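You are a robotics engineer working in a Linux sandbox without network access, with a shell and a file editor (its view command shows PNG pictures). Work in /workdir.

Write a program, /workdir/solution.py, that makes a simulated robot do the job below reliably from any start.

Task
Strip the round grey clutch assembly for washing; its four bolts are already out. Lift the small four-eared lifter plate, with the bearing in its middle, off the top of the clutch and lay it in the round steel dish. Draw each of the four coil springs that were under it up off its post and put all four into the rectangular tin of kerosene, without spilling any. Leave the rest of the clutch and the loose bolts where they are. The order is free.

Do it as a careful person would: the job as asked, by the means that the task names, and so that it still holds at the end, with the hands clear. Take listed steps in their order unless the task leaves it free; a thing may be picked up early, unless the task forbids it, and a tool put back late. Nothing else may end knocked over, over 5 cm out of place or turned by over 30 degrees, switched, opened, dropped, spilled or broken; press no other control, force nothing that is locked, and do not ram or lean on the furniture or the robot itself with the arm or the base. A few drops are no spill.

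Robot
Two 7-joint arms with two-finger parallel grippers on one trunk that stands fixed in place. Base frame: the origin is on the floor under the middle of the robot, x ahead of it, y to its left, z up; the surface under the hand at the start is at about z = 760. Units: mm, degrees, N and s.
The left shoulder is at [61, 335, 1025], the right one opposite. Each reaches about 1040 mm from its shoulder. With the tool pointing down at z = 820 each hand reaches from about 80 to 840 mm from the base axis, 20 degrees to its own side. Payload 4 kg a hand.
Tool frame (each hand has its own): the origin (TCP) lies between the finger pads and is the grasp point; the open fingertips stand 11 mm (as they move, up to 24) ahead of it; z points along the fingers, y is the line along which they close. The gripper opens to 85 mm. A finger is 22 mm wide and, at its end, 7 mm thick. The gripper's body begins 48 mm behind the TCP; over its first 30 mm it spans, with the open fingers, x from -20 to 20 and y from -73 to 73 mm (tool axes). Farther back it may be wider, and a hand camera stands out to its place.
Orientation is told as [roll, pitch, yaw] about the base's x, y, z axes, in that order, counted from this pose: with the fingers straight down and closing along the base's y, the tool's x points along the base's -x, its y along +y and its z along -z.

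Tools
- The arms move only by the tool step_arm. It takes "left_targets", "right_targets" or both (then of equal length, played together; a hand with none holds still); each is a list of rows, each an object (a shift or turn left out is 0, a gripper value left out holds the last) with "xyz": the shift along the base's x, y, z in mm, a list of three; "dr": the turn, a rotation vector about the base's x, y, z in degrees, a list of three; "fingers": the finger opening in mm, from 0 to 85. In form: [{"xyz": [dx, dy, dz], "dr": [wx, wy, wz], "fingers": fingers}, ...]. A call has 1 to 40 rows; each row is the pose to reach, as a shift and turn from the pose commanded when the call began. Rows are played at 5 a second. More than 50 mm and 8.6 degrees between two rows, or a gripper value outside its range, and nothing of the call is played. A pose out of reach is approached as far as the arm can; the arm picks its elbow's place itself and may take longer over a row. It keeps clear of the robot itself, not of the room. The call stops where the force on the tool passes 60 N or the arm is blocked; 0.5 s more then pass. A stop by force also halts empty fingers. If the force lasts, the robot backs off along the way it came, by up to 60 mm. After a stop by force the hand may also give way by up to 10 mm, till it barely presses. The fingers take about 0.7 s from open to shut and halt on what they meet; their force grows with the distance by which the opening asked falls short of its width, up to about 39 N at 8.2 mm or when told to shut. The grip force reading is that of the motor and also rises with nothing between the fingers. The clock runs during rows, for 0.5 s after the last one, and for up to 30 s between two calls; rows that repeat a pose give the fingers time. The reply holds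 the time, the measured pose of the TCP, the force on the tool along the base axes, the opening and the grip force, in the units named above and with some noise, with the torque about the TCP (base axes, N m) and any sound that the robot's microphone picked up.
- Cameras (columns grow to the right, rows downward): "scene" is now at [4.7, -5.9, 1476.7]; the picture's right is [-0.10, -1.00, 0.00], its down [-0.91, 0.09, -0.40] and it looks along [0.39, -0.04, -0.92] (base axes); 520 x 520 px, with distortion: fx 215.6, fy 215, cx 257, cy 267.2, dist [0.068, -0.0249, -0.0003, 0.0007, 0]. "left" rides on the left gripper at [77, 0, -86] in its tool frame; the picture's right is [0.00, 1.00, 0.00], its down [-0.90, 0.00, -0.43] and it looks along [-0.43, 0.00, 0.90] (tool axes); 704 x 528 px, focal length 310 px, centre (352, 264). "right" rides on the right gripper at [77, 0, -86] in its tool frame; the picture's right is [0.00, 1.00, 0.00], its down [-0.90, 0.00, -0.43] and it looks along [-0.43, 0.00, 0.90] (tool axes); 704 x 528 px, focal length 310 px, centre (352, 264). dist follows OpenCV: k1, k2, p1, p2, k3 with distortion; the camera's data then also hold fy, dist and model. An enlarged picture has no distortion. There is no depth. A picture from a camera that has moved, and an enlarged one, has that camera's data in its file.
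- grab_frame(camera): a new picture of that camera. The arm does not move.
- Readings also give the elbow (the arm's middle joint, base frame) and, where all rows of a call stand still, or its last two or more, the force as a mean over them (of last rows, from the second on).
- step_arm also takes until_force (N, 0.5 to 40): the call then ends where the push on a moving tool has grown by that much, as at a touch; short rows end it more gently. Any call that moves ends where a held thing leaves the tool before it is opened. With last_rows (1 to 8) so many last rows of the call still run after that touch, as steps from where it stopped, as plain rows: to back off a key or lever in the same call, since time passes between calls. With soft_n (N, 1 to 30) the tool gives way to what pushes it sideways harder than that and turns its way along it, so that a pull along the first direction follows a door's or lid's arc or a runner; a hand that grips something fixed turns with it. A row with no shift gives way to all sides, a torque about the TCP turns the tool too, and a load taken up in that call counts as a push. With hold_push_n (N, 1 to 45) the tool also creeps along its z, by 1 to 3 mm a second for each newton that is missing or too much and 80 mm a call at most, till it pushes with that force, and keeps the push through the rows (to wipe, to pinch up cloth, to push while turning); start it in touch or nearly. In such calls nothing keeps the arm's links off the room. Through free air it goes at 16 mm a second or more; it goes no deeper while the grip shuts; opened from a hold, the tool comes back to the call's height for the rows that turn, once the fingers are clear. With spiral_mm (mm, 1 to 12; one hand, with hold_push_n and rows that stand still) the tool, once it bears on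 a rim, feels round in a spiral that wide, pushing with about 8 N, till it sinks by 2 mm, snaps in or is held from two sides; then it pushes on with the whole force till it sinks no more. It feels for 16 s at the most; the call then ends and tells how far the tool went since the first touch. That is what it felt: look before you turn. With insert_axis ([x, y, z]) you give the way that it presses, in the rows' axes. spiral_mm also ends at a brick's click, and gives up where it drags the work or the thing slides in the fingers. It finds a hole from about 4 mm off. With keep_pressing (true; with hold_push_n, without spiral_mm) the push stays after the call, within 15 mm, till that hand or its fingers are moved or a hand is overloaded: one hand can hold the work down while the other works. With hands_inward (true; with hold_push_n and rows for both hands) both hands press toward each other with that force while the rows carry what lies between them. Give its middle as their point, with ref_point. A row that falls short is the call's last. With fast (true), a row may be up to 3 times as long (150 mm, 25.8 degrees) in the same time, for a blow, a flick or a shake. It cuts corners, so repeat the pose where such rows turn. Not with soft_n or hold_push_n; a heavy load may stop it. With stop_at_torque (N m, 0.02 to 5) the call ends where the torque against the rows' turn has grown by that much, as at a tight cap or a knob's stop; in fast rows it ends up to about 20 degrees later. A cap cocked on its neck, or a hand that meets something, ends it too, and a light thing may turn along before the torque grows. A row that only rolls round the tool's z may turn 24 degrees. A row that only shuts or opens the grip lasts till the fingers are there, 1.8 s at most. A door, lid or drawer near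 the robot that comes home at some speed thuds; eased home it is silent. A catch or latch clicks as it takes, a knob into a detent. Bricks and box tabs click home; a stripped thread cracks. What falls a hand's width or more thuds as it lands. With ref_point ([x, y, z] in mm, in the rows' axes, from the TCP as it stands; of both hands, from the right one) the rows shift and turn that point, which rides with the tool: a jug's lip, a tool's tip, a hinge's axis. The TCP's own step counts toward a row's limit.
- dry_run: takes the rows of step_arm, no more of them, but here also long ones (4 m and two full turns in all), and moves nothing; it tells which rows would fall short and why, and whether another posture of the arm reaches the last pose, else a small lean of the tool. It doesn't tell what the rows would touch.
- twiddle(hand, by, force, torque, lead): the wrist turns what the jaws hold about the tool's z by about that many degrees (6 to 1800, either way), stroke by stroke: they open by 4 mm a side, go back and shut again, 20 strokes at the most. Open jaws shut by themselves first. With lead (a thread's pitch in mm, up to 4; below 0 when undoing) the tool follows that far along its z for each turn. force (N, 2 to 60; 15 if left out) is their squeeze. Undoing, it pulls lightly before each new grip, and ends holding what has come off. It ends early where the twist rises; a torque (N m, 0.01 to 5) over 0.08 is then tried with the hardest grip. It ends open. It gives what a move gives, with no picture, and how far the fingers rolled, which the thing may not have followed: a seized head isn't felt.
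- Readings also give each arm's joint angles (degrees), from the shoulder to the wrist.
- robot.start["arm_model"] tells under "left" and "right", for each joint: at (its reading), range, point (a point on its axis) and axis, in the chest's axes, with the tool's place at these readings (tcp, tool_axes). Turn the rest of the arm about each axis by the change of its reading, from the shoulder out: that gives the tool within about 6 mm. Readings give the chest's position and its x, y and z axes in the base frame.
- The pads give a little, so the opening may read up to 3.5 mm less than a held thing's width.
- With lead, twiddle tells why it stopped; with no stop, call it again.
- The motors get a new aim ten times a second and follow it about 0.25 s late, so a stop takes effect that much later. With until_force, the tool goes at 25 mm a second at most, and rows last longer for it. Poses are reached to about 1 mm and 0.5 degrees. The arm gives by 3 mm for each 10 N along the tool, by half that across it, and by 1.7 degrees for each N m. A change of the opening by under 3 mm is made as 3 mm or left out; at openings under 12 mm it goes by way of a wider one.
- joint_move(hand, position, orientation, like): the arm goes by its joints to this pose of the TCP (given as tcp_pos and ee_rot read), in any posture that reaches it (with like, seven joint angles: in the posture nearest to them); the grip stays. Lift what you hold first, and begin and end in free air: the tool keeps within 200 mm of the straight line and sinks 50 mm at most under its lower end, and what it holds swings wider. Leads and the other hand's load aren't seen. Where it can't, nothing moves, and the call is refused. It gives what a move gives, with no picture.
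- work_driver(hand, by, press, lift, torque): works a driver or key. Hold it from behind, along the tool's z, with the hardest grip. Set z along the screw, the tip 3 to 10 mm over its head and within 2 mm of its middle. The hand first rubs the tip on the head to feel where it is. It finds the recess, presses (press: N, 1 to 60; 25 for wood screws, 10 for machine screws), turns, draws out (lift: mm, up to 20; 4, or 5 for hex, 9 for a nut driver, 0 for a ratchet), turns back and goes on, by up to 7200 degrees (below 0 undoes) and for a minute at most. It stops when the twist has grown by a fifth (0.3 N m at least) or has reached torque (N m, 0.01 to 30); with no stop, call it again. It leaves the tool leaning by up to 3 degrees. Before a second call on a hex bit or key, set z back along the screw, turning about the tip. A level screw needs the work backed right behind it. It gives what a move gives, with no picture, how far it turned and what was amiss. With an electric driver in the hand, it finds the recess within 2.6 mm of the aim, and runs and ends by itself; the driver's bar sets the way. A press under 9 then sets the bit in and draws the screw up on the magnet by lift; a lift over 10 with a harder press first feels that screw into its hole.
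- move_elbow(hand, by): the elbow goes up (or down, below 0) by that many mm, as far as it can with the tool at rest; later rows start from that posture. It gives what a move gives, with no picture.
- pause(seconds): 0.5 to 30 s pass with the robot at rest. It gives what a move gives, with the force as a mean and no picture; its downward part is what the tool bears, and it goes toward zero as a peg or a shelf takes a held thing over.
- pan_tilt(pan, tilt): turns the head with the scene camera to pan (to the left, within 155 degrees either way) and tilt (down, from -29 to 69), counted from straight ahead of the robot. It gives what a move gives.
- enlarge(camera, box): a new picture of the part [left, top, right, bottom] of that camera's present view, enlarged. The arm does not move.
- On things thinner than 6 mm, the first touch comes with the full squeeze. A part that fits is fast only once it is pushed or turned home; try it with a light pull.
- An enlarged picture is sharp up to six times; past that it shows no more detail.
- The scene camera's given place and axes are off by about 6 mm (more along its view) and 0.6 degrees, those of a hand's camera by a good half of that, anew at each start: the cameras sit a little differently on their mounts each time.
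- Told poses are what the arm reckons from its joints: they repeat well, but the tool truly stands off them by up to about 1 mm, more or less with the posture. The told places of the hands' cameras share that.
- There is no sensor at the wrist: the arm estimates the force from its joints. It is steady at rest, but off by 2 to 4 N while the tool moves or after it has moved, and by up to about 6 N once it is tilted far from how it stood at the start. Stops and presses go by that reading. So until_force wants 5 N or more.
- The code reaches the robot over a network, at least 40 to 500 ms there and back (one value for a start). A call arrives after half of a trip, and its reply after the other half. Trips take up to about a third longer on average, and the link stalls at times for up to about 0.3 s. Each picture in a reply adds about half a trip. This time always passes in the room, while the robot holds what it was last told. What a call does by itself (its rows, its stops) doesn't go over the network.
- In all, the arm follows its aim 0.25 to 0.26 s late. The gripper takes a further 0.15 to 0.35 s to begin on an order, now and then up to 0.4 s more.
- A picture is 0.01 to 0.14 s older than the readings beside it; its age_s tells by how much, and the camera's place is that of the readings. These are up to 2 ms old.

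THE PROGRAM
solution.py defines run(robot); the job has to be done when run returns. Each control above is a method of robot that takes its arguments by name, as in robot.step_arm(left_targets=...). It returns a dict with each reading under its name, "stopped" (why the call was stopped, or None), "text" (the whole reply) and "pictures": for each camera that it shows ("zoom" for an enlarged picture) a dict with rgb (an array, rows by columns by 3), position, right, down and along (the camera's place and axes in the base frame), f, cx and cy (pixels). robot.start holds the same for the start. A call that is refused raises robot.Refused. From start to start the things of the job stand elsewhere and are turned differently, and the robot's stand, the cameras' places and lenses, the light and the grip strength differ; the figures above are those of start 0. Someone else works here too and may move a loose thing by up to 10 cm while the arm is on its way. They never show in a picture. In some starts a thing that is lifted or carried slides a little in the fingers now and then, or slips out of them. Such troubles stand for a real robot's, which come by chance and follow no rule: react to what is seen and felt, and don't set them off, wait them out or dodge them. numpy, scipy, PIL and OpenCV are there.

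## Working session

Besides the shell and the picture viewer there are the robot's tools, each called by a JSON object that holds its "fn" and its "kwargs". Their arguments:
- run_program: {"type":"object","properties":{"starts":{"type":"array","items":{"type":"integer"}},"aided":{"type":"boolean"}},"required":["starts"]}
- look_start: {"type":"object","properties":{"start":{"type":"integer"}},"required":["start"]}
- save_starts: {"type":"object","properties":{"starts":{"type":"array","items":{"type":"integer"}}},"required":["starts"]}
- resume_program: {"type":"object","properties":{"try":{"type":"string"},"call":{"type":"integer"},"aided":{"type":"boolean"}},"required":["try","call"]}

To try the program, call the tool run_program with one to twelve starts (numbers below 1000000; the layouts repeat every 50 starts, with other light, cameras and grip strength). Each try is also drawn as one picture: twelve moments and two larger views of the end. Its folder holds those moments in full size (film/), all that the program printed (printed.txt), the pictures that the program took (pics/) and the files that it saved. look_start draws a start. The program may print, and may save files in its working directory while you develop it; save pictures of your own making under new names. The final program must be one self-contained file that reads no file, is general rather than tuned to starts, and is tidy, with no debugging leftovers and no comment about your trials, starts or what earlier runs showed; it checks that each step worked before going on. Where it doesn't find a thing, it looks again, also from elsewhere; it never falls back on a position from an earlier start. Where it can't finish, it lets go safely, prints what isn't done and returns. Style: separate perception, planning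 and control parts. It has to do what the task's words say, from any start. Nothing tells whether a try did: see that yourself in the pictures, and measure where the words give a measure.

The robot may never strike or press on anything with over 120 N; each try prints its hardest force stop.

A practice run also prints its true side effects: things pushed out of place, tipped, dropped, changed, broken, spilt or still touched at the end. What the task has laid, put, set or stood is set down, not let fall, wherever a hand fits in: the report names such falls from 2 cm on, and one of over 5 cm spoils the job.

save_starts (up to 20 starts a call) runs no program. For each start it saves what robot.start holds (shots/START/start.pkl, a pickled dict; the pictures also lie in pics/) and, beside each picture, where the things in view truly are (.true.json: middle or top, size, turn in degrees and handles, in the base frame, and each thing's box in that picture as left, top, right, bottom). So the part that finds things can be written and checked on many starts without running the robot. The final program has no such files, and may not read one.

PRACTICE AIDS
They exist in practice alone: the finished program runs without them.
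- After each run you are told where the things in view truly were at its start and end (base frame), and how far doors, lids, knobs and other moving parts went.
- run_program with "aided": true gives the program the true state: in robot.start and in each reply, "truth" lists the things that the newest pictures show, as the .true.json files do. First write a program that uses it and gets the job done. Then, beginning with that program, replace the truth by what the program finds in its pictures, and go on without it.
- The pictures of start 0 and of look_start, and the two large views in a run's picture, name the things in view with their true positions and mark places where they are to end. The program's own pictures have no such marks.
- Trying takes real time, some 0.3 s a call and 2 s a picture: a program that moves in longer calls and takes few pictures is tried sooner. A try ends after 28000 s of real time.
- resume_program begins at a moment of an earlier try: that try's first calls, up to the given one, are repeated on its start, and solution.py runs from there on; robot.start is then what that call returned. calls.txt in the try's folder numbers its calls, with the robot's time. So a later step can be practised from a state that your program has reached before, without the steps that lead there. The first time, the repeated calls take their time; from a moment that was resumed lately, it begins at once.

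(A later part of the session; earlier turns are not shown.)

```bash
cd /workdir && ls && wc -l src/*.py && cat build.sh && cat src/a_head.py src/b_perception.py
```

```text
P.py
__pycache__
aided2.py
ana.py
ana2.py
base.py
build.sh
data.py
data2.py
dev.py
m.png
m1.png
m2.png
m3.png
mont.py
pics
runs
shots
sites.pkl
solution.py
sp.py
src
src_bak1
start0
stats.py
strays.pkl
summ.py
t1.py
t10.py
t11.py
t12.py
t13.py
t14.py
t15.py
t16.py
t2.py
t3.py
t4.py
t5.py
t6.py
t7.py
t8.py
t9.py
v1.py
   55 src/a_head.py
  444 src/b_perception.py
  293 src/c_planning.py
  147 src/d_control.py
  416 src/e_job.py
   61 src/y_collect.py
  103 src/z_dev.py
 1519 total
#!/bin/bash
# build.sh [dev ["python config line"]]
cd /workdir
cat src/a_head.py src/b_perception.py src/c_planning.py src/d_control.py src/e_job.py > P.py
if [ "$1" = dev ]; then
  python3 - "$2" <<'X'
import sys
open('solution.py','w').write(open('P.py').read()+open('src/z_dev.py').read().replace('#CONFIG#',sys.argv[1]))
X
else cp P.py solution.py; fi
python3 -m py_compile solution.py && wc -l solution.py
"""Strip a clutch: the lifter plate goes into the steel dish, the four springs into the tin.

Units are mm, degrees and N; places are in the robot's base frame.
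"""
import itertools
import math
from collections import namedtuple

import cv2
import numpy as np
from numpy.lib.stride_tricks import sliding_window_view
from scipy.ndimage import map_coordinates
from scipy.optimize import least_squares
from scipy.spatial.transform import Rotation

# ======================================================================================
# The parts. Heights count from the bench.
# ======================================================================================

NOMINAL_BENCH = 760.0

RING_TOP, RING_OUTER, RING_INNER = 31.0, 56.0, 37.4      # the bright top ring of the hub
POST_TOP, POST_CIRCLE, POST_RADIUS, POST_BORE = 40.0, 26.0, 5.0, 2.6
EAR_RADIUS, EAR_BORE, PLATE_DISC, PLATE_THICKNESS = 9.7, 3.2, 22.5, 4.0
PLATE_SPAN = 2 * (POST_CIRCLE + EAR_RADIUS)
SPRING_COUNT, SPRING_LENGTH, SPRING_RADIUS, SPRING_BORE = 4, 28.0, 8.5, 6.3
SPRING_SEAT, SPRING_TURNS, HUB_TOP = 11.0, 5.35, 24.0
DISH_TOP, DISH_RADIUS, DISH_FLOOR, DISH_FLOOR_RADIUS = 42.0, 74.5, 14.0, 62.5
TIN_TOP, TIN_FLOOR, TIN_HALF = 75.0, 4.0, np.array([103.5, 83.5])

UP = np.array([0.0, 0.0, 1.0])


def heading(angle):
    """The level unit vector that points at this angle from the base's x."""
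    return np.array([math.cos(math.radians(angle)), math.sin(math.radians(angle)), 0.0])


def bearing(vector):
    return math.degrees(math.atan2(vector[1], vector[0]))


def at_height(point, z):
    return np.array([point[0], point[1], z], float)


def level_distance(a, b):
    return math.hypot(a[0] - b[0], a[1] - b[1])


def nearest_equivalent(angle, period, wanted):
    """Of the angles a whole number of periods from this one, the nearest to the wanted."""
    return angle + period * round((wanted - angle) / period)


# ======================================================================================
# Perception
# ======================================================================================

# A shape is a set of level edge curves; a curve is rows of x, y and the angle of the normal.
# It looks the same after a turn by period, and counts as seen from the score "sure" on.
Shape = namedtuple("Shape", "name layers period radius sure")
Sighting = namedtuple("Sighting", "place yaw score")


def circle(radius, centre=(0.0, 0.0), step=1.0):
    a = np.linspace(0, 2 * np.pi, max(12, int(2 * np.pi * radius / step)), endpoint=False)
    return np.c_[centre[0] + radius * np.cos(a), centre[1] + radius * np.sin(a), a]


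def rectangle(half, corner=8.0):
    sides = []
    for sign in (-1, 1):
        x = np.arange(corner - half[0], half[0] - corner)
        y = np.arange(corner - half[1], half[1] - corner)
        sides.append(np.c_[x, np.full_like(x, sign * half[1]), np.full_like(x, np.pi / 2)])
        sides.append(np.c_[np.full_like(y, sign * half[0]), y, np.zeros_like(y)])
    return np.vstack(sides)


def post_offsets(yaw=0.0):
    return [POST_CIRCLE * heading(yaw + 90 * k) for k in range(4)]


def plate_outline():
    ears = np.array(post_offsets())[:, :2]
    disc = circle(PLATE_DISC)
    curves = [disc[np.linalg.norm(disc[:, None, :2] - ears, axis=2).min(1) > EAR_RADIUS + 1]]
    for ear in ears:
        rim = circle(EAR_RADIUS, ear)
        curves.append(rim[np.linalg.norm(rim[:, :2], axis=1) > PLATE_DISC + 1])
        curves.append(circle(EAR_BORE, ear))
    return np.vstack(curves)


CLUTCH = Shape("clutch", [(RING_TOP, np.vstack([circle(RING_OUTER), circle(RING_INNER)]))],
               0, RING_OUTER, 0.68)
DISH = Shape("dish", [(DISH_TOP, circle(DISH_RADIUS)),
                      (DISH_FLOOR, circle(DISH_FLOOR_RADIUS, step=1.5))], 0, DISH_RADIUS, 0.56)
TIN = Shape("tin", [(TIN_TOP, rectangle(TIN_HALF))], 180, float(np.hypot(*TIN_HALF)), 0.76)
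PLATE = Shape("lifter plate", [(PLATE_THICKNESS, plate_outline()),
                               (PLATE_THICKNESS + 3, np.vstack([circle(r, step=3)
                                                                for r in (5, 14)]))],
              90, PLATE_SPAN / 2, 0.56)
POSTS = Shape("posts", [(POST_TOP, np.vstack([circle(r, p, 0.7) for p in post_offsets()
                                              for r in (POST_BORE, POST_RADIUS)]))],
              90, POST_CIRCLE + POST_RADIUS, 0.55)
SEATED_SPRING = Shape("spring", [(SPRING_SEAT + SPRING_LENGTH - 1,
                                  np.vstack([circle(r, step=0.7)
                                             for r in (SPRING_BORE, SPRING_RADIUS)]))],
                      0, SPRING_RADIUS + 0.5, 0.55)


class View:
    """A picture with its camera.

    mount corrects the told camera by a shift and a turn in the camera's own axes.
    opening is that of the fingers in the picture; masks are balls (centre, radius) that
    count as hidden, such as what the fingers hold.
    """

    def __init__(self, picture, mount, opening, masks=()):
        self.picture, self.opening, self.masks = picture, opening, masks
        self.shade = np.log(picture["rgb"].astype(np.float32).mean(2) + 12.0)
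        self.set_mount(mount)

    def set_mount(self, mount):
        p = self.picture
        told = np.array([p["right"], p["down"], p["along"]], float)
        self.origin = np.asarray(p["position"], float) + mount[:3] @ told
        self.axes = Rotation.from_rotvec(mount[3:], degrees=True).as_matrix() @ told

    def rays(self, points):
        """The points' directions as (right, down) per unit of depth."""
        local = (np.asarray(points) - self.origin) @ self.axes.T
        return local[..., :2] / np.maximum(local[..., 2:], 1e-3)

    def pixels(self, points):
        """Columns and rows, counted from the middle of the first pixel."""
        p = self.picture
        return self.rays(points) * p["f"] + [p["cx"] - 0.5, p["cy"] - 0.5]

    def shows(self, points):
        """Which points lie in the picture and not behind the hand or a mask."""
        uv, (rows, columns) = self.pixels(points), self.shade.shape
        shown = np.all((uv > 2) & (uv < [columns - 3, rows - 3]), axis=-1)
        xy = self.rays(points)
        side, down = np.abs(xy[..., 0]), xy[..., 1]
        finger = self.opening / 230
        ahead = down < 0.07 + 0.06 * finger + 0.45 * np.maximum(0, side - finger - 0.14)
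        between = (side < finger - 0.05) & (down < 0.55)
        shown &= ahead | between
        for centre, radius in self.masks:
            spread = radius / np.linalg.norm(centre - self.origin)
            shown &= np.linalg.norm(xy - self.rays(centre), axis=-1) > spread
        return shown

    def box_round(self, point, radius):
        """The part of the picture that shows this much round a point."""
        size = np.array(self.shade.shape[::-1])
        half = size * min(0.5, radius / self.footprint(point) / size[1])
        middle = np.clip(self.pixels(point), half, size - half)
        return [int(edge) for edge in (*(middle - half), *(middle + half))]

    def footprint(self, point):
        """The size of a pixel at this point."""
        return float(np.linalg.norm(point - self.origin)) / self.picture["f"]

    def top_view(self, centre, cells, cell):
        """The level plane through centre as seen from above (x along the columns), and
        which of its cells are shown."""
        line = (np.arange(cells) - (cells - 1) / 2) * cell
        grid = np.stack(np.broadcast_arrays(line[None], line[:, None], 0.0), -1) + centre
        uv = self.pixels(grid).astype(np.float32)
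        shade = self.shade
        thinning = cell / self.footprint(centre)
        if thinning > 1.3:
            shade = cv2.GaussianBlur(shade, (0, 0), 0.45 * thinning)
        flat = cv2.remap(shade, uv, None, cv2.INTER_CUBIC, borderMode=cv2.BORDER_REPLICATE)
        return flat, self.shows(grid)


def edge_field(shade, blur=0.9, faint=0.02):
    """Edge directions as doubled-angle vectors: of length 1 on a clear edge, whichever
    side is the brighter, and of length 0 on a plain surface."""
    smooth = cv2.GaussianBlur(shade, (0, 0), blur)
    gx = cv2.Sobel(smooth, cv2.CV_32F, 1, 0, scale=0.125)
    gy = cv2.Sobel(smooth, cv2.CV_32F, 0, 1, scale=0.125)
    strength = gx * gx + gy * gy + faint ** 2
    return np.dstack([(gx * gx - gy * gy) / strength, 2 * gx * gy / strength])


def stencil(curve, yaw, half, cell):
    """The curve, turned by yaw, drawn as doubled-angle vectors and as point counts."""
    turn = math.radians(yaw)
    xy = (curve[:, 0] + 1j * curve[:, 1]) * np.exp(1j * turn) / cell + half * (1 + 1j)
    angle = 2 * (curve[:, 2] + turn)
    values = np.c_[np.cos(angle), np.sin(angle), np.ones(len(curve))]
    drawn = np.zeros((2 * half + 1, 2 * half + 1, 3), np.float32)
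    column, row = np.floor(xy.real).astype(int), np.floor(xy.imag).astype(int)
    for dc, dr in ((0, 0), (0, 1), (1, 0), (1, 1)):
        share = (1 - np.abs(xy.real - column - dc)) * (1 - np.abs(xy.imag - row - dr))
        np.add.at(drawn, (row + dr, column + dc), values * share[:, None])
    return np.ascontiguousarray(drawn[..., :2]), np.ascontiguousarray(drawn[..., 2])


def scan(view, shape, around, reach, cell, yaws, least=0.6):
    """The best match of a shape that stands at around's height within reach of it. The score
    is the share that the picture bears out of the edges in view, or of the least share of all."""
    half, steps = int(shape.radius / cell) + 2, int(math.ceil(reach / cell))
    cells = 2 * (half + steps) + 1
    detail = int(np.clip(round(cell / view.footprint(around)), 1, 3))
    planes = []
    for height, _ in shape.layers:
        flat, shown = view.top_view(around + height * UP, cells * detail, cell / detail)
        coarseness = max(1.0, view.footprint(around) * detail / cell)
        shown = shown.astype(np.float32)
        field = edge_field(flat, 0.8 * coarseness, 0.02 / coarseness) * shown[..., None]
        planes.append([cv2.resize(m, (cells, cells), interpolation=cv2.INTER_AREA)
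                       for m in (field, shown)])
    points = sum(len(curve) for _, curve in shape.layers)
    best = Sighting(around, 0.0, -1.0)
    for yaw in yaws:
        agreed = visible = 0
        for (_, curve), (field, shown) in zip(shape.layers, planes):
            normals, counts = stencil(curve, yaw, half, cell)
            agreed = agreed + cv2.matchTemplate(field, normals, cv2.TM_CCORR)
            visible = visible + cv2.matchTemplate(shown, counts, cv2.TM_CCORR)
        scores = agreed / np.maximum(visible, least * points)
        row, column = np.unravel_index(np.argmax(scores), scores.shape)
        if scores[row, column] > best.score:
            shift = np.array([column - steps, row - steps, 0]) * cell
            best = Sighting(around + shift, float(yaw), float(scores[row, column]))
    return best


def locate(view, shape, around, reach):
    """Scan for a shape, first coarsely and at every turn, then finely."""
    cell = shape.radius / 40
    step = math.degrees(1.5 * cell / shape.radius)
    yaws = np.arange(0, shape.period, step) if shape.period else [0.0]
    rough = scan(view, shape, around, reach, cell, yaws)
    yaws = rough.yaw + np.linspace(-step, step, 7) if shape.period else [0.0]
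    fine = scan(view, shape, rough.place, 1.5 * cell, cell / 2.5, yaws)
    return fine._replace(score=max(fine.score, rough.score))


def ring_edges(view, centre, radius, sign, reach):
    """Where the picture shows this edge of the ring, sought within reach along the radii.
    sign is 1 if the bright side is the inner one. Gives directions, pixels and normals."""
    a = np.linspace(0, 2 * np.pi, 90, endpoint=False)
    out = np.c_[np.cos(a), np.sin(a), np.zeros_like(a)]
    out = out[view.shows(centre + (radius + reach) * out) & view.shows(centre + radius * out)]
    offsets = np.arange(-reach, reach, view.footprint(centre) / 2)
    uv = view.pixels(centre + out[:, None] * (radius + offsets)[:, None])
    smooth = cv2.GaussianBlur(view.shade, (0, 0), 0.8)
    shades = map_coordinates(smooth, [uv[..., 1], uv[..., 0]], order=1)
    peak = np.argmax(-sign * np.gradient(shades, axis=1), axis=1)
    along = view.pixels(centre + radius * out + np.cross(UP, out)) \
        - view.pixels(centre + radius * out)
    normals = along[:, ::-1] * [1, -1] / np.linalg.norm(along, axis=1, keepdims=True)
    return out, uv[np.arange(len(out)), peak], normals


def fit_ring(views, place, mount, height_doubt, mount_doubt=1.0):
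    """Fit the clutch's foot point and the camera's mount to the hub's ring in these views.
    Gives both and the median misfit in pixels."""
    start = np.r_[place, mount]
    doubt = np.r_[1e3, 1e3, height_doubt, np.array([3, 3, 4, 0.35, 0.35, 0.35]) * mount_doubt]

    def misfits(state, edges):
        for view in views:
            view.set_mount(state[3:])
        centre = state[:3] + RING_TOP * UP
        return np.concatenate([((view.pixels(centre + radius * out) - uv) * normals).sum(1)
                               for view, radius, (out, uv, normals) in edges])

    def cost(state, edges, scale):
        error = misfits(state, edges)
        tempered = np.sign(error) * np.sqrt(np.log1p((error / scale) ** 2))
        return np.r_[0.25 * tempered, (state - start) / doubt]

    state = start
    for reach, scale in ((10, 4.0), (5, 1.5), (2, 0.5)):
        for view in views:
            view.set_mount(state[3:])
        edges = [(view, radius, ring_edges(view, state[:3] + RING_TOP * UP, radius, sign, reach))
                 for view in views for radius, sign in ((RING_OUTER, 1), (RING_INNER, -1))]
        state = least_squares(cost, state, args=(edges, scale)).x
    error = np.abs(misfits(state, edges))
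    return state[:3], state[3:], float(np.median(error)) if len(error) > 60 else math.inf


def seen(view, shape, around, reach, heights=(0,)):
    """The shape's sighting within reach of a place, at one of these heights over it, or None."""
    sighting = max((locate(view, shape, around + height * UP, reach) for height in heights),
                   key=lambda sighting: sighting.score)
    return sighting if sighting.score >= shape.sure else None


def still_there(view, shape, sighting):
    """A fresh sighting if the picture, which may show just a part, bears out the old one."""
    yaws = sighting.yaw + np.linspace(-2, 2, 5) if shape.period else [0.0]
    fresh = scan(view, shape, sighting.place, 6, shape.radius / 80, yaws, least=0.35)
    return fresh if fresh.score >= shape.sure else None


def carries_spring(view, foot):
    return scan(view, SEATED_SPRING, foot, 1.2, 0.4, [0.0]).score >= SEATED_SPRING.sure


def upside_down(view, plate):
    """From above, the plate's bearing shows its balls; from below, a dark and even seal."""
    def shades(radius):
        ring = circle(radius, plate.place, radius / 9)[:, :2]
        uv = view.pixels(np.c_[ring, np.full(len(ring), plate.place[2] + PLATE_THICKNESS + 2)])
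        return map_coordinates(view.shade, [uv[:, 1], uv[:, 0]], order=1)

    race = np.array([shades(radius) for radius in (8, 9, 10)])
    unevenness = np.abs(race - np.roll(race, 3, axis=1)).mean()
    return unevenness < 0.3 * (shades(19).mean() - race.mean())


def inside_tin(point, tin, margin=0.0):
    offsets = [abs((point - tin.place) @ heading(tin.yaw + angle)) for angle in (0, 90)]
    return bool(np.all(offsets < TIN_HALF + margin))


# ---- parts that have slipped, and may lie any way --------------------------------------

# A Part is a line drawing in space: points with their tangents. field tells where a picture
# shows such lines; those that lie "fade" farther from the camera count less. From the score
# "likely" on, a match is worth a closer look.
Part = namedtuple("Part", "name points tangents field cell fade likely sure")
Pose = namedtuple("Pose", "centre turn score")
DIRECTIONS = np.arange(0, 180, 22.5)


def both_sides(plane, direction, cells):
    """The plane shifted by so many cells in a direction, and against it."""
    x, y, _ = cells * heading(direction)
    return [cv2.warpAffine(plane, np.float32([[1, 0, sign * x], [0, 1, sign * y]]), plane.shape,
                           borderMode=cv2.BORDER_REPLICATE) for sign in (1, -1)]


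def rim_field(shade, cell):
    """For each direction: how clearly an edge runs across it."""
    field = edge_field(shade, 0.7, 0.03)
    return np.array([field @ np.float32(heading(2 * direction)[:2]) for direction in DIRECTIONS])


def wire_field(shade, cell):
    """For each direction: how clearly a wire runs across it, brighter than both its sides
    or, less tellingly, between two edges."""
    smooth = cv2.GaussianBlur(shade, (0, 0), 0.4 / cell)
    maps = []
    for direction, rims in zip(DIRECTIONS, rim_field(shade, cell)):
        bright = np.tanh((smooth - np.maximum(*both_sides(smooth, direction, 2.3 / cell))) / 0.08)
        maps.append(np.maximum(bright, 0.35 * sum(both_sides(rims, direction, 1.1 / cell))))
    return np.array(maps)


def loose_spring():
    along = np.linspace(-1, 1, 160)
    angle, wire = np.pi * SPRING_TURNS * along, (SPRING_RADIUS - SPRING_BORE) / 2
    points = np.c_[(SPRING_RADIUS - wire) * np.cos(angle), (SPRING_RADIUS - wire) * np.sin(angle),
                   (SPRING_LENGTH / 2 - wire) * along]
    return Part("spring", points, np.gradient(points, axis=0), wire_field, 0.6, 5.0, 0.58, 0.66)


def loose_plate():
    x, y, normal = plate_outline()[::2].T
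    return Part("lifter plate", np.c_[x, y, np.full_like(x, PLATE_THICKNESS / 2)],
                np.c_[-np.sin(normal), np.cos(normal), np.zeros_like(x)], rim_field,
                1.0, 1e3, 0.5, 0.62)


LOOSE_SPRING, LOOSE_PLATE = loose_spring(), loose_plate()


def draw(part, turn, ray):
    """The turned part as seen along a ray, thrown onto the level plane through its centre:
    the places, direction numbers and weights of the points that show."""
    points, tangents = turn.apply(part.points), turn.apply(part.tangents)
    flat, run = [(v - v[:, 2:] / ray[2] * ray) @ [1, 1j, 0] for v in (points, tangents)]
    depth = points @ ray
    shown = ~((np.abs(flat[:, None] - flat) < 1.8) & (depth[:, None] > depth + 2.5)).any(1)
    weight = (np.abs(run) * np.exp((depth.min() - depth) / part.fade))[shown]
    direction = np.round(np.angle(run * 1j) / np.pi * len(DIRECTIONS)).astype(int)
    return flat[shown], direction[shown] % len(DIRECTIONS), np.float32(weight / weight.sum())


def match_pose(views, part, around, reach, turns, heights=(0.0,)):
    """The best pose of a part: with one of these turns, within reach of a point and at one
    of these heights over it. Of several views, the worst is left out: it may be blocked."""
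    half = int(1.5 * np.linalg.norm(part.points, axis=1).max() / part.cell)
    steps = math.ceil(reach / part.cell)
    windows, rays = [], []
    for view in views:
        planes = [view.top_view(around + height * UP, 2 * (half + steps) + 1, part.cell)
                  for height in heights]
        fields = np.array([part.field(flat, part.cell) * shown for flat, shown in planes])
        windows.append(sliding_window_view(fields, (2 * steps + 1,) * 2, (2, 3)))
        rays.append((around - view.origin) / np.linalg.norm(around - view.origin))
    best = Pose(around, turns[0], -1.0)
    for turn in turns:
        scores = []
        for window, ray in zip(windows, rays):
            flat, direction, weight = draw(part, turn, ray)
            row, column = [np.clip(np.round(c / part.cell).astype(int) + half, 0, 2 * half)
                           for c in (flat.imag, flat.real)]
            scores.append(np.einsum("n,hnij->hij", weight, window[:, direction, row, column]))
        score = scores[0] if len(views) == 1 else np.sort(scores, axis=0)[1:].mean(0)
        level, row, column = np.unravel_index(np.argmax(score), score.shape)
        if score.max() > best.score:
            shift = [(column - steps) * part.cell, (row - steps) * part.cell, heights[level]]
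            best = Pose(around + shift, turn, float(score.max()))
    return best


def is_upright(pose):
    return pose.turn.apply(UP)[2] > 0.999


def refine_pose(views, part, pose):
    """Improve a pose by ever smaller turns and shifts. What stands upright stays so."""
    upright = is_upright(pose)
    for step in (8, 4, 2):
        tilts = (0,) if upright else (-step, 0, step)
        nudges = list(itertools.product(tilts, tilts, (-step, 0, step)))
        if part is LOOSE_SPRING:
            nudges += [(0, 0, spin) for spin in range(45, 360, 45)]
        turns = [pose.turn * Rotation.from_rotvec(nudge, degrees=True) for nudge in nudges]
        pose = match_pose(views, part, pose.centre, 3, turns, np.arange(-2, 3, 1.0))
    return pose


def turn_grid(tilts, azimuths, spins=(0,)):
    return [Rotation.from_euler("ZYZ", angles, degrees=True)
            for angles in itertools.product(azimuths, tilts, spins)]


# A rest is a way in which a fallen part may lie: its middle is within reach of a point and
# at one of some heights over it, and it has one of the turns.
Rest = namedtuple("Rest", "around reach turns heights")
STANDING, LYING = turn_grid([0], [0], range(0, 360, 90)), turn_grid([90], range(0, 180, 10))
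PLATE_SPINS = np.arange(0, 90, 7.5)


def rests_on_bench(part, clutch, container):
    """Flat on the bench, anywhere near the way from the clutch to the part's container."""
    ways = [(3.0, turn_grid([0], [0], np.arange(0, 90, 4)))] if part is LOOSE_PLATE \
        else [(SPRING_LENGTH / 2, STANDING), (SPRING_RADIUS, LYING)]
    route = np.linspace(clutch, container, 20)
    tiles = [clutch + (x, y, 0) for x in range(-320, 161, 80) for y in range(-640, 641, 80)]
    return [Rest(tile + height * UP, 42, turns, [0.0]) for height, turns in ways for tile in tiles
            if np.linalg.norm(route - tile, axis=1).min() < 175]


def spring_rests_on_clutch(clutch):
    """Standing on one of the clutch's levels, or lying or leaning anywhere on it."""
    levels = np.array([SPRING_SEAT, HUB_TOP, RING_TOP, POST_TOP])
    ways = ((STANDING, levels + SPRING_LENGTH / 2), (LYING, np.arange(28, 49, 4.0)),
            (turn_grid(range(33, 90, 15), range(0, 360, 15)), np.arange(28, 39, 3.5)))
    return [Rest(clutch + 37 * heading(45 + 90 * k) + RING_TOP * UP, 27, turns, heights - RING_TOP)
            for turns, heights in ways for k in range(4)]


def plate_rests_at(foot, radius, rim, floor):
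    """On a round thing's floor, flat or askew, or leaning on its rim from outside."""
    turns = turn_grid([0], [0], PLATE_SPINS) + turn_grid([12, 24], range(0, 360, 45), PLATE_SPINS)
    rests = [Rest(foot + floor * UP, radius - 15, turns, [-3, 2, 7])]
    for azimuth, tilt in itertools.product(range(0, 360, 20), range(18, 80, 11)):
        run, rise, _ = heading(tilt)
        height = 3 + 31 * rise
        out = radius + min(((rim - height) * run + 3) / rise, 33 * run)
        rests.append(Rest(foot + out * heading(azimuth) + height * UP, 15,
                          turn_grid([tilt], [azimuth - 7, azimuth + 7], PLATE_SPINS), [-2, 2]))
    return rests


def likely_poses(views, part, rests):
    """The best pose for each rest that the views show, with its rest, the likeliest first."""
    corners = np.array([(0, 0, 0), (1, 1, 0), (1, -1, 0), (-1, 1, 0), (-1, -1, 0)]) * 0.7
    found = [(match_pose(views, part, *rest), rest) for rest in rests
             if any(view.shows(rest.around + rest.reach * corners).any() for view in views)]
    return sorted((pair for pair in found if pair[0].score >= part.likely),
                  key=lambda pair: -pair[0].score)


def confirmed_poses(views, part, rests):
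    """The poses of the separate parts that close views bear out, the likeliest first."""
    refined = [refine_pose(views, part, guess) for guess, _ in likely_poses(views, part, rests)[:8]]
    poses = []
    for pose in sorted(refined, key=lambda pose: -pose.score - 0.06 * is_upright(pose)):
        if pose.score >= part.sure and all(np.linalg.norm(pose.centre - other.centre) > 15
                                           for other in poses):
            poses.append(pose)
    return poses
```

```bash
cd /workdir && cat src/c_planning.py src/d_control.py
```

```text
# ======================================================================================
# Planning
# ======================================================================================

SIDE_SIGN = {"left": 1, "right": -1}
WRIST_BEHIND, WRIST_REACH = 309.5, 724.0
CAMERA_BEHIND, CAMERA_ABOVE = 77.0, 86.0
FINGER_WIDTH, FINGER_THICKNESS, WIDEST_OPENING = 22.0, 7.0, 85.0
LOW_LOOK, HIGH_LOOK, REST_HEIGHT = 115.0, 260.0, 340.0      # of the TCP, above the bench
HANDOVER_OVERLAP = 11.5      # of the two hands' fingertips, with the plate between
EASY_POSTURE = [0, 25, 0, 70, 0, 85, 145]
BENCH_BOXES = ([20, 20, 372, 284], [332, 20, 684, 284])      # of a picture, clear of the hand

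# The hand's outline in steps: height over the fingertips, half its width, how far it stands
# out beyond the finger's face, and how far at least beyond the tool's axis.
HAND_OUTLINE = ((0, 11, 7, 0), (18, 12, 14, 0), (36, 20, 32, 0), (60, 20, 32, 58))

# A Hold is a way to pinch a part that is so wide there: with the fingertips at "tips", or
# better up to "spare" deeper. The awkwardness ranks the holds on one part.
Hold = namedtuple("Hold", "tips yaw width spare awkwardness")

# A Grasp puts the fingertips round "tips", and they shut from opening to width, give or take
# the leeway. Before that they feel for a floor that lies "gap" below, unless gap is None.
# What they then hold reaches "hang" below the tips and "radius" about its middle.
Grasp = namedtuple("Grasp", "tips yaw opening width gap hang radius leeway", defaults=[4.5])


def shoulder(side):
    return np.array([60.0, 330.0 * SIDE_SIGN[side], 1025.0])


def survey_point(side, bench):
    return np.array([540.0, 290.0 * SIDE_SIGN[side], bench + REST_HEIGHT])


def rest_point(side, bench):
    return np.array([440.0, 470.0 * SIDE_SIGN[side], bench + REST_HEIGHT])


def nearer_side(place):
    return "left" if place[1] > 0 else "right"


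def fingertip_lead(opening):
    """How far the fingertips stand ahead of the TCP: they swing on links."""
    link = 57.15
    return 24.3 - link + math.sqrt(link ** 2 - (opening / 2 - 5) ** 2)


def tool_turn(side, point, yaw):
    """The hand's turn from pointing straight down: by yaw, and leaning outward only as
    far as the reach needs at this point and a little above it."""
    outward = np.asarray(point) + 45 * UP - shoulder(side)
    hinge = np.cross(heading(bearing(outward)), UP)
    for lean in np.arange(0, 45, 0.5):
        turn = Rotation.from_rotvec(lean * hinge, degrees=True) \
            * Rotation.from_euler("z", yaw, degrees=True)
        if np.linalg.norm(outward + turn.apply(WRIST_BEHIND * UP)) < WRIST_REACH:
            break
    return turn


def tcp_for(side, point, yaw, ahead):
    """The TCP's place that brings a point so far ahead of it to the given point."""
    return point + tool_turn(side, point + ahead * UP, yaw).apply(ahead * UP)


def tip_sag(turn, opening):
    """How far a leaning hand's lowest fingertip corner lies under the middle of the tips."""
    across, closing = np.abs(turn.apply(np.eye(3)[:2])[:, 2])
    return across * FINGER_WIDTH / 2 + closing * (opening / 2 + FINGER_THICKNESS)


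def route(side, start, start_turn, start_yaw, point, yaw, step):
    """Points, turns and yaws along a straight line, in steps that the arm can play."""
    astray = (start_turn * tool_turn(side, start, start_yaw).inv()).as_rotvec()
    fewest = math.ceil(max(1, np.linalg.norm(point - start) / step, abs(yaw - start_yaw) / 7))
    for rows in itertools.count(fewest):
        shares = np.arange(1, rows + 1) / rows
        points = [start + share * (point - start) for share in shares]
        yaws = start_yaw + shares * (yaw - start_yaw)
        turns = [Rotation.from_rotvec((1 - share) * astray) * tool_turn(side, p, y)
                 for share, p, y in zip(shares, points, yaws)]
        if all((after * before.inv()).magnitude() < math.radians(7.8)
               for before, after in zip([start_turn] + turns, turns)):
            return points, turns, yaws


def handover_pose(side, bench, back):
    """The TCP's place and turn for a hand that points level at the other one, its fingers
    crosswise to that one's, from so far before their meeting point."""
    sign = SIDE_SIGN[side]
    return (np.array([520.0, sign * back, bench + HIGH_LOOK]),
            Rotation.from_euler("xy", [-90 * sign, 45 + 90 * (side == "left")], degrees=True))


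# ---- where to look from ----------------------------------------------------------------

def vantage(place, yaw, height):
    """The TCP's place, so high above a thing's foot, that shows it clear of the fingers."""
    return place + height * UP + (CAMERA_BEHIND - 0.2 * (height + CAMERA_ABOVE)) * heading(yaw)


def search_vantages(side, place, yaw):
    """Places, yaws and heights to look for a thing from, the handiest first."""
    sign = SIDE_SIGN[side]
    return [(place, sign * max(sign * yaw, 45), HIGH_LOOK), (place, 100 * sign, REST_HEIGHT),
            (place + (-60, 150, 0), 30 * sign, REST_HEIGHT),
            (place + (-60, -150, 0), 30 * sign, REST_HEIGHT)]


def stray_vantages(side, slips, clutch, container):
    """Places and yaws to look over the bench from: where parts slipped, then along their way."""
    places = [at_height(slip, clutch[2]) for slip in slips[::-1]] \
        + list(np.linspace(clutch, container, 3))
    return [(place, yaw * SIDE_SIGN[side]) for place in places for yaw in (140, 50)]


def close_vantages(side, place):
    """Places and yaws of the TCP that show a spot on the bench from four sides."""
    sign = SIDE_SIGN[side]
    return [(place + (CAMERA_BEHIND - 32) * heading(yaw) + across * heading(yaw + 90)
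             + LOW_LOOK * UP, yaw) for yaw in (50 * sign, 140 * sign) for across in (-58, 58)]


# ---- what is in the fingers' way, as points on top of it -------------------------------

def outlines(place, top, *radii):
    rings = np.vstack([circle(radius, place, 2.0) for radius in radii])
    return np.c_[rings[:, :2], np.full(len(rings), place[2] + top)]


def clutch_obstacles(clutch, bare_feet, seated_feet):
    return np.vstack([outlines(clutch, RING_TOP, *np.linspace(RING_INNER, RING_OUTER, 3)),
                      outlines(clutch, HUB_TOP, 10, 20, 30)]
                     + [outlines(foot, POST_TOP, POST_RADIUS) for foot in bare_feet]
                     + [outlines(foot, POST_TOP, SPRING_RADIUS) for foot in seated_feet])


def container_obstacles(tin, dish):
    walls = Rotation.from_euler("z", tin.yaw, degrees=True).apply(
        rectangle(TIN_HALF, corner=0) * (1, 1, 0))
    slope = np.linspace((DISH_FLOOR + 3, DISH_FLOOR_RADIUS + 1), (DISH_TOP, DISH_RADIUS), 4)
    return np.vstack([walls + tin.place + TIN_TOP * UP]
                     + [outlines(dish.place, top, radius) for top, radius in slope])


def lowest_tips(obstacles, hold, opening, margin):
    """How low the fingertips may go at a hold, and shut, with this margin to the sides."""
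    offsets = obstacles - hold.tips
    across, along = np.abs(offsets @ heading(hold.yaw)), np.abs(offsets @ heading(hold.yaw + 90))
    lowest = -math.inf
    for height, half_width, beyond, least in HAND_OUTLINE:
        under = (across < half_width + margin) & (along > hold.width / 2 - 1) \
            & (along < max(opening / 2 + beyond, least) + margin)
        lowest = max(lowest, obstacles[under, 2].max(initial=-math.inf) - height)
    return lowest


# ---- grasps ----------------------------------------------------------------------------

def plate_yaw(side):
    return 50.0 * SIDE_SIGN[side]


def spring_yaw(side, place):
    """The fingers close across the line of reach, so that a lean can't cock the spring."""
    return nearest_equivalent(bearing(place - shoulder(side)), 180, 150 * SIDE_SIGN[side])


def handy_yaw(side, yaw):
    """Of the two yaws that close the fingers along one line, the one in the wrist's range."""
    return nearest_equivalent(yaw, 180, 110 * SIDE_SIGN[side])


def failures_like(grasp, failed):
    return sum(level_distance(grasp.tips, other.tips) < 4 and abs(grasp.yaw - other.yaw) < 20
               for other in failed)


def cheapest(options):
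    return min(options, key=lambda option: option[0])[1] if options else None


def seated_plate_grasp(side, plate, clutch, failed):
    """Across the tips of two opposite ears, with the fingertips over the hub's ring."""
    gap = plate.place[2] - 2.5 - clutch[2] - RING_TOP
    first = nearest_equivalent(plate.yaw, 90, plate_yaw(side))
    grasps = [Grasp(plate.place - 2.5 * UP, yaw, WIDEST_OPENING, PLATE_SPAN, gap, 0.0,
                    PLATE_SPAN / 2) for yaw in (first, first + 90 * SIDE_SIGN[side])]
    return min(grasps, key=lambda grasp: failures_like(grasp, failed))


def dished_plate_grasp(side, plate, dish):
    """Across the tips of two opposite ears, with the fingertips just over the dish's floor."""
    gap = 0.7
    return Grasp(at_height(plate.place, dish[2] + DISH_FLOOR + gap),
                 nearest_equivalent(plate.yaw, 90, plate_yaw(side)), WIDEST_OPENING, PLATE_SPAN,
                 gap, 0.0, PLATE_SPAN / 2)


def seated_spring_grasp(side, feet, strays, failed):
    """By the coils that stand above the hub's ring: of the first spring if nothing speaks
    against it, else turned, shifted or of another one. None if strays block them all."""
    gap, options = 0.8, []
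    for foot, twist, shift, opening in itertools.product(feet, range(-90, 90, 15), (0, -4, 4),
                                                         (30.0, 24.0)):
        yaw = spring_yaw(side, foot)
        yaw = handy_yaw(side, yaw + twist) if twist else yaw
        grasp = Grasp(foot + shift * heading(yaw) + (RING_TOP + gap) * UP, yaw, opening,
                      2 * SPRING_RADIUS, gap, RING_TOP + gap - SPRING_SEAT, SPRING_LENGTH / 2)
        margins = [margin for margin in (0.0, 1.5, 3.0)
                   if lowest_tips(strays, grasp, opening, margin) < foot[2] + RING_TOP]
        if margins:
            options.append((abs(twist) / 90 + abs(shift) / 4 + (opening < 30) - max(margins)
                            + 3 * failures_like(grasp, failed), grasp))
    return cheapest(options)


def spring_holds(pose):
    """Across the upper coils from any side if it stands; else across its axis, or end to end."""
    axis = pose.turn.apply(UP)
    axis = axis if axis[2] > 0 else -axis
    upper = pose.centre + 9.5 * axis[2] * axis
    if axis[2] > 0.93:
        return [Hold(upper + shift * heading(yaw) - 1.5 * UP, yaw, 2 * SPRING_RADIUS, 8.0,
                     abs(shift) / 5) for yaw in range(0, 180, 15) for shift in range(-6, 7, 3)]
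    yaw = bearing(axis)
    holds = [Hold(upper + shift * heading(yaw) + (2 - 5 * axis[2]) * UP, yaw, 2 * SPRING_RADIUS,
                  8.5, (shift / 9) ** 2) for shift in range(-16, 17, 2)]
    if axis[2] < 0.3:
        holds += [Hold(pose.centre + shift * heading(yaw + 90) + (4.5 - 10 * axis[2]) * UP,
                       yaw + 90, SPRING_LENGTH + 17 * axis[2], 11.0, 1 + (shift / 6) ** 2)
                  for shift in range(-8, 9, 2)]
    return holds


def plate_holds(pose):
    """Across opposite ears or notches if it lies flat; else along the line it is tilted about."""
    normal = pose.turn.apply(UP)
    outline = pose.turn.apply(LOOSE_PLATE.points * (1, 1, 0))
    ear = bearing(pose.turn.apply(heading(0)))
    yaws = ear + np.arange(0, 180, 45) if normal[2] > 0.96 else [bearing(normal)]
    holds = []
    for yaw, shift in itertools.product(yaws, range(-6, 7, 3)):
        pinched = outline[np.abs(outline @ heading(yaw) - shift) < FINGER_WIDTH / 2 + 2]
        width = np.ptp(pinched @ heading(yaw + 90))
        holds.append(Hold(pose.centre + shift * heading(yaw), yaw, width, 9.0,
                          (PLATE_SPAN - width) / 15 + abs(shift) / 5))
    return holds


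def body_points(part, poses):
    """Points along the top of the wire or rim of these parts."""
    return np.vstack([np.empty((0, 3))] + [pose.centre + pose.turn.apply(part.points) + UP
                                           for pose in poses])


def stray_grasp(side, part, poses, fixed, floor, failed):
    """The best grasp on one of the fallen parts that keeps the hand off the others, off the
    fixed obstacles and above the floor's height, or None."""
    radius = np.linalg.norm(part.points, axis=1).max()
    options = []
    for pose in poses:
        obstacles = np.vstack([fixed, body_points(part, [p for p in poses if p is not pose])])
        bottom = max(floor, body_points(part, [pose])[:, 2].min() - 2.5)
        holds = plate_holds(pose) if part is LOOSE_PLATE else spring_holds(pose)
        for hold, margin in itertools.product(holds, (5.0, 3.0, 1.5, 0.0)):
            opening = min(hold.width + 5 + 2 * margin, WIDEST_OPENING)
            lowest = lowest_tips(obstacles, hold, opening, margin) + 0.7
            if lowest > hold.tips[2]:
                continue
            height = max(hold.tips[2] - hold.spare, lowest, floor + 0.7)
            grasp = Grasp(at_height(hold.tips, height), handy_yaw(side, hold.yaw), opening,
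                          hold.width, 0.7 if height < floor + 1 else None,
                          max(0.0, height - bottom), radius, 0.8 * radius)
            options.append((hold.awkwardness + 3 * (height - hold.tips[2]) / hold.spare
                            + 6 / (margin + 1) + 3 * failures_like(grasp, failed), grasp))
    return cheapest(options)


def tallest_on_way(start, goal, tin):
    """The height of the tallest thing that a load passes over from start to goal."""
    near_tin = any(inside_tin(point, tin, 55) for point in np.linspace(start, goal, 30))
    return TIN_TOP if near_tin else DISH_TOP


def tin_spot(tin, number):
    """Places on the tin's floor, far enough from each other and the walls for the fingers."""
    along, across = ((23, 20), (23, -20), (-23, 20), (-23, -20), (58, 0), (-58, 0))[number % 6]
    return tin.place + along * heading(tin.yaw) + across * heading(tin.yaw + 90) + TIN_FLOOR * UP


# ======================================================================================
# Control
# ======================================================================================

class Mishap(Exception):
    """A step didn't work; looking again and another try may mend it."""


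class Slipped(Mishap):
    """The held thing has left its place between the fingers."""


class Arm:
    """One arm with its hand and camera. Every move is checked."""

    TOUCH_FORCE = 6.0
    ROWS_PER_CALL = 20

    def __init__(self, robot, side):
        self.robot, self.side = robot, side
        self.mount, self.calibrated = np.zeros(6), False
        self.load = None
        self._note(robot.start)
        self.yaw = float(robot.start[side + "_ee_rot"][2])

    def _note(self, reply, aim=None):
        """Take the readings, and reckon the commanded pose from them and the last aim."""
        self.tcp = np.array(reply[self.side + "_tcp_pos"], float)
        self.turn = Rotation.from_euler("xyz", reply[self.side + "_ee_rot"], degrees=True)
        self.opening = reply[self.side + "_opening"]
        reached = aim is not None and np.linalg.norm(aim - self.tcp) < 2.5
        self.commanded = (aim + self.tcp) / 2 if reached else self.tcp

    def _check_load(self, reply):
        if self.load is not None and (self.opening < self.load.width - 6
                                      or "left the tool" in (reply["stopped"] or "")):
            raise Slipped("the part slipped in the fingers")

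    def _play(self, points, turns, fingers=None, **options):
        """Play one call through these poses; tells whether it ran to its end."""
        rows = [{"xyz": (point - self.commanded).tolist(),
                 "dr": (turn * self.turn.inv()).as_rotvec(degrees=True).tolist()}
                for point, turn in zip(points, turns)]
        if fingers is not None:
            rows = [dict(row, fingers=fingers) for row in rows]
        reply = self.robot.step_arm(**{self.side + "_targets": rows}, **options)
        self._note(reply, None if reply["stopped"] else points[-1])
        self._check_load(reply)
        return not reply["stopped"]

    def swing(self, point, turn):
        """Go by the joints to a pose, in a posture that leaves room for later moves."""
        try:
            reply = self.robot.joint_move(hand=self.side, position=point.tolist(), like=EASY_POSTURE,
                                          orientation=turn.as_euler("xyz", degrees=True).tolist())
        except self.robot.Refused as refusal:
            raise Mishap(f"the {self.side} arm finds no way there") from refusal
        self._note(reply)
        self._check_load(reply)
        if np.linalg.norm(point - self.tcp) > 8:
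            raise Mishap(f"the {self.side} hand didn't get where it was sent")

    def unfold(self, point):
        """From any posture, bring the hand to this point with its fingers down."""
        try:
            self.swing(point, Rotation.identity())
            self.yaw = 0.0
        except Slipped:
            self.yaw = 0.0
            raise
        except Mishap:
            self.glide(point, 0.0)

    def glide(self, point, yaw, fingers=None):
        """Move in a straight line through free air."""
        points, turns, yaws = route(self.side, self.commanded, self.turn, self.yaw, point, yaw,
                                    step=25 if self.load else 40)
        for first in range(0, len(points), self.ROWS_PER_CALL):
            part = slice(first, first + self.ROWS_PER_CALL)
            try:
                free = self._play(points[part], turns[part], fingers)
            finally:
                self.yaw = nearest_equivalent(self.turn.as_euler("xyz", degrees=True)[2],
                                              360, yaws[part][-1])
            if not free or np.linalg.norm(points[part][-1] - self.tcp) > 8:
                raise Mishap(f"the {self.side} hand didn't get where it was sent")

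    def slide(self, point, step, **options):
        """Move in a straight line without turning."""
        rows = max(1, math.ceil(np.linalg.norm(point - self.commanded) / step))
        points = np.linspace(self.commanded, point, rows + 1)[1:]
        if not self._play(points, [self.turn] * rows, **options):
            raise Mishap(f"the {self.side} hand was held back")

    def rise(self, height, step):
        if height > self.commanded[2]:
            self.slide(at_height(self.commanded, height), step)

    def lower(self, point, beyond):
        """Move straight down to a point and so far beyond it, slowly at the end, till the
        hand touches. Gives how far above the point it touched, or None."""
        slow = min(point[2] + 9, self.tcp[2])
        heights = np.r_[np.arange(slow, self.tcp[2] - 1, 5.0)[::-1],
                        np.linspace(slow, point[2] - beyond, math.ceil((9 + beyond) / 1.5) + 1)[1:]]
        turn = tool_turn(self.side, point, self.yaw)
        for first in range(0, len(heights), 40):
            points = [at_height(point, z) for z in heights[first:first + 40]]
            if not self._play(points, [turn] * len(points), until_force=self.TOUCH_FORCE):
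                return self.tcp[2] - point[2]
        return None

    def set_fingers(self, opening):
        reply = self.robot.step_arm(**{self.side + "_targets": [{"fingers": opening}] * 2})
        self._note(reply, self.commanded)

    def grip(self, grasp):
        """Shut the fingers, and see by their opening that they hold the part."""
        self.set_fingers(0)
        if self.opening < 2 * POST_RADIUS + 2 or abs(self.opening - grasp.width) > grasp.leeway:
            self.release(grasp.opening)
            raise Mishap("the fingers didn't shut on the part")
        self.load = grasp._replace(width=self.opening)

    def still_holds(self):
        """After a slip: shut the fingers again, and tell whether they have caught the part."""
        self.set_fingers(0)
        self.load = self.load._replace(width=self.opening) if self.opening > 3 else None
        return self.load is not None

    def release(self, opening):
        self.load = None
        self.set_fingers(opening)
        if self.opening < opening - 4:
            raise Mishap("the fingers didn't open")

    def look(self, box=None, masks=()):
        """A picture from the hand's camera, or an enlarged one of this part of it."""
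        if box is None:
            picture = self.robot.grab_frame(camera=self.side)["pictures"][self.side]
        else:
            picture = self.robot.enlarge(camera=self.side, box=box)["pictures"]["zoom"]
        if self.load is not None:
            below = fingertip_lead(self.opening) + self.load.hang / 3
            masks = [(self.tcp - self.turn.apply(below * UP), 1.25 * self.load.radius)]
        return View(picture, self.mount, self.opening, masks)
```

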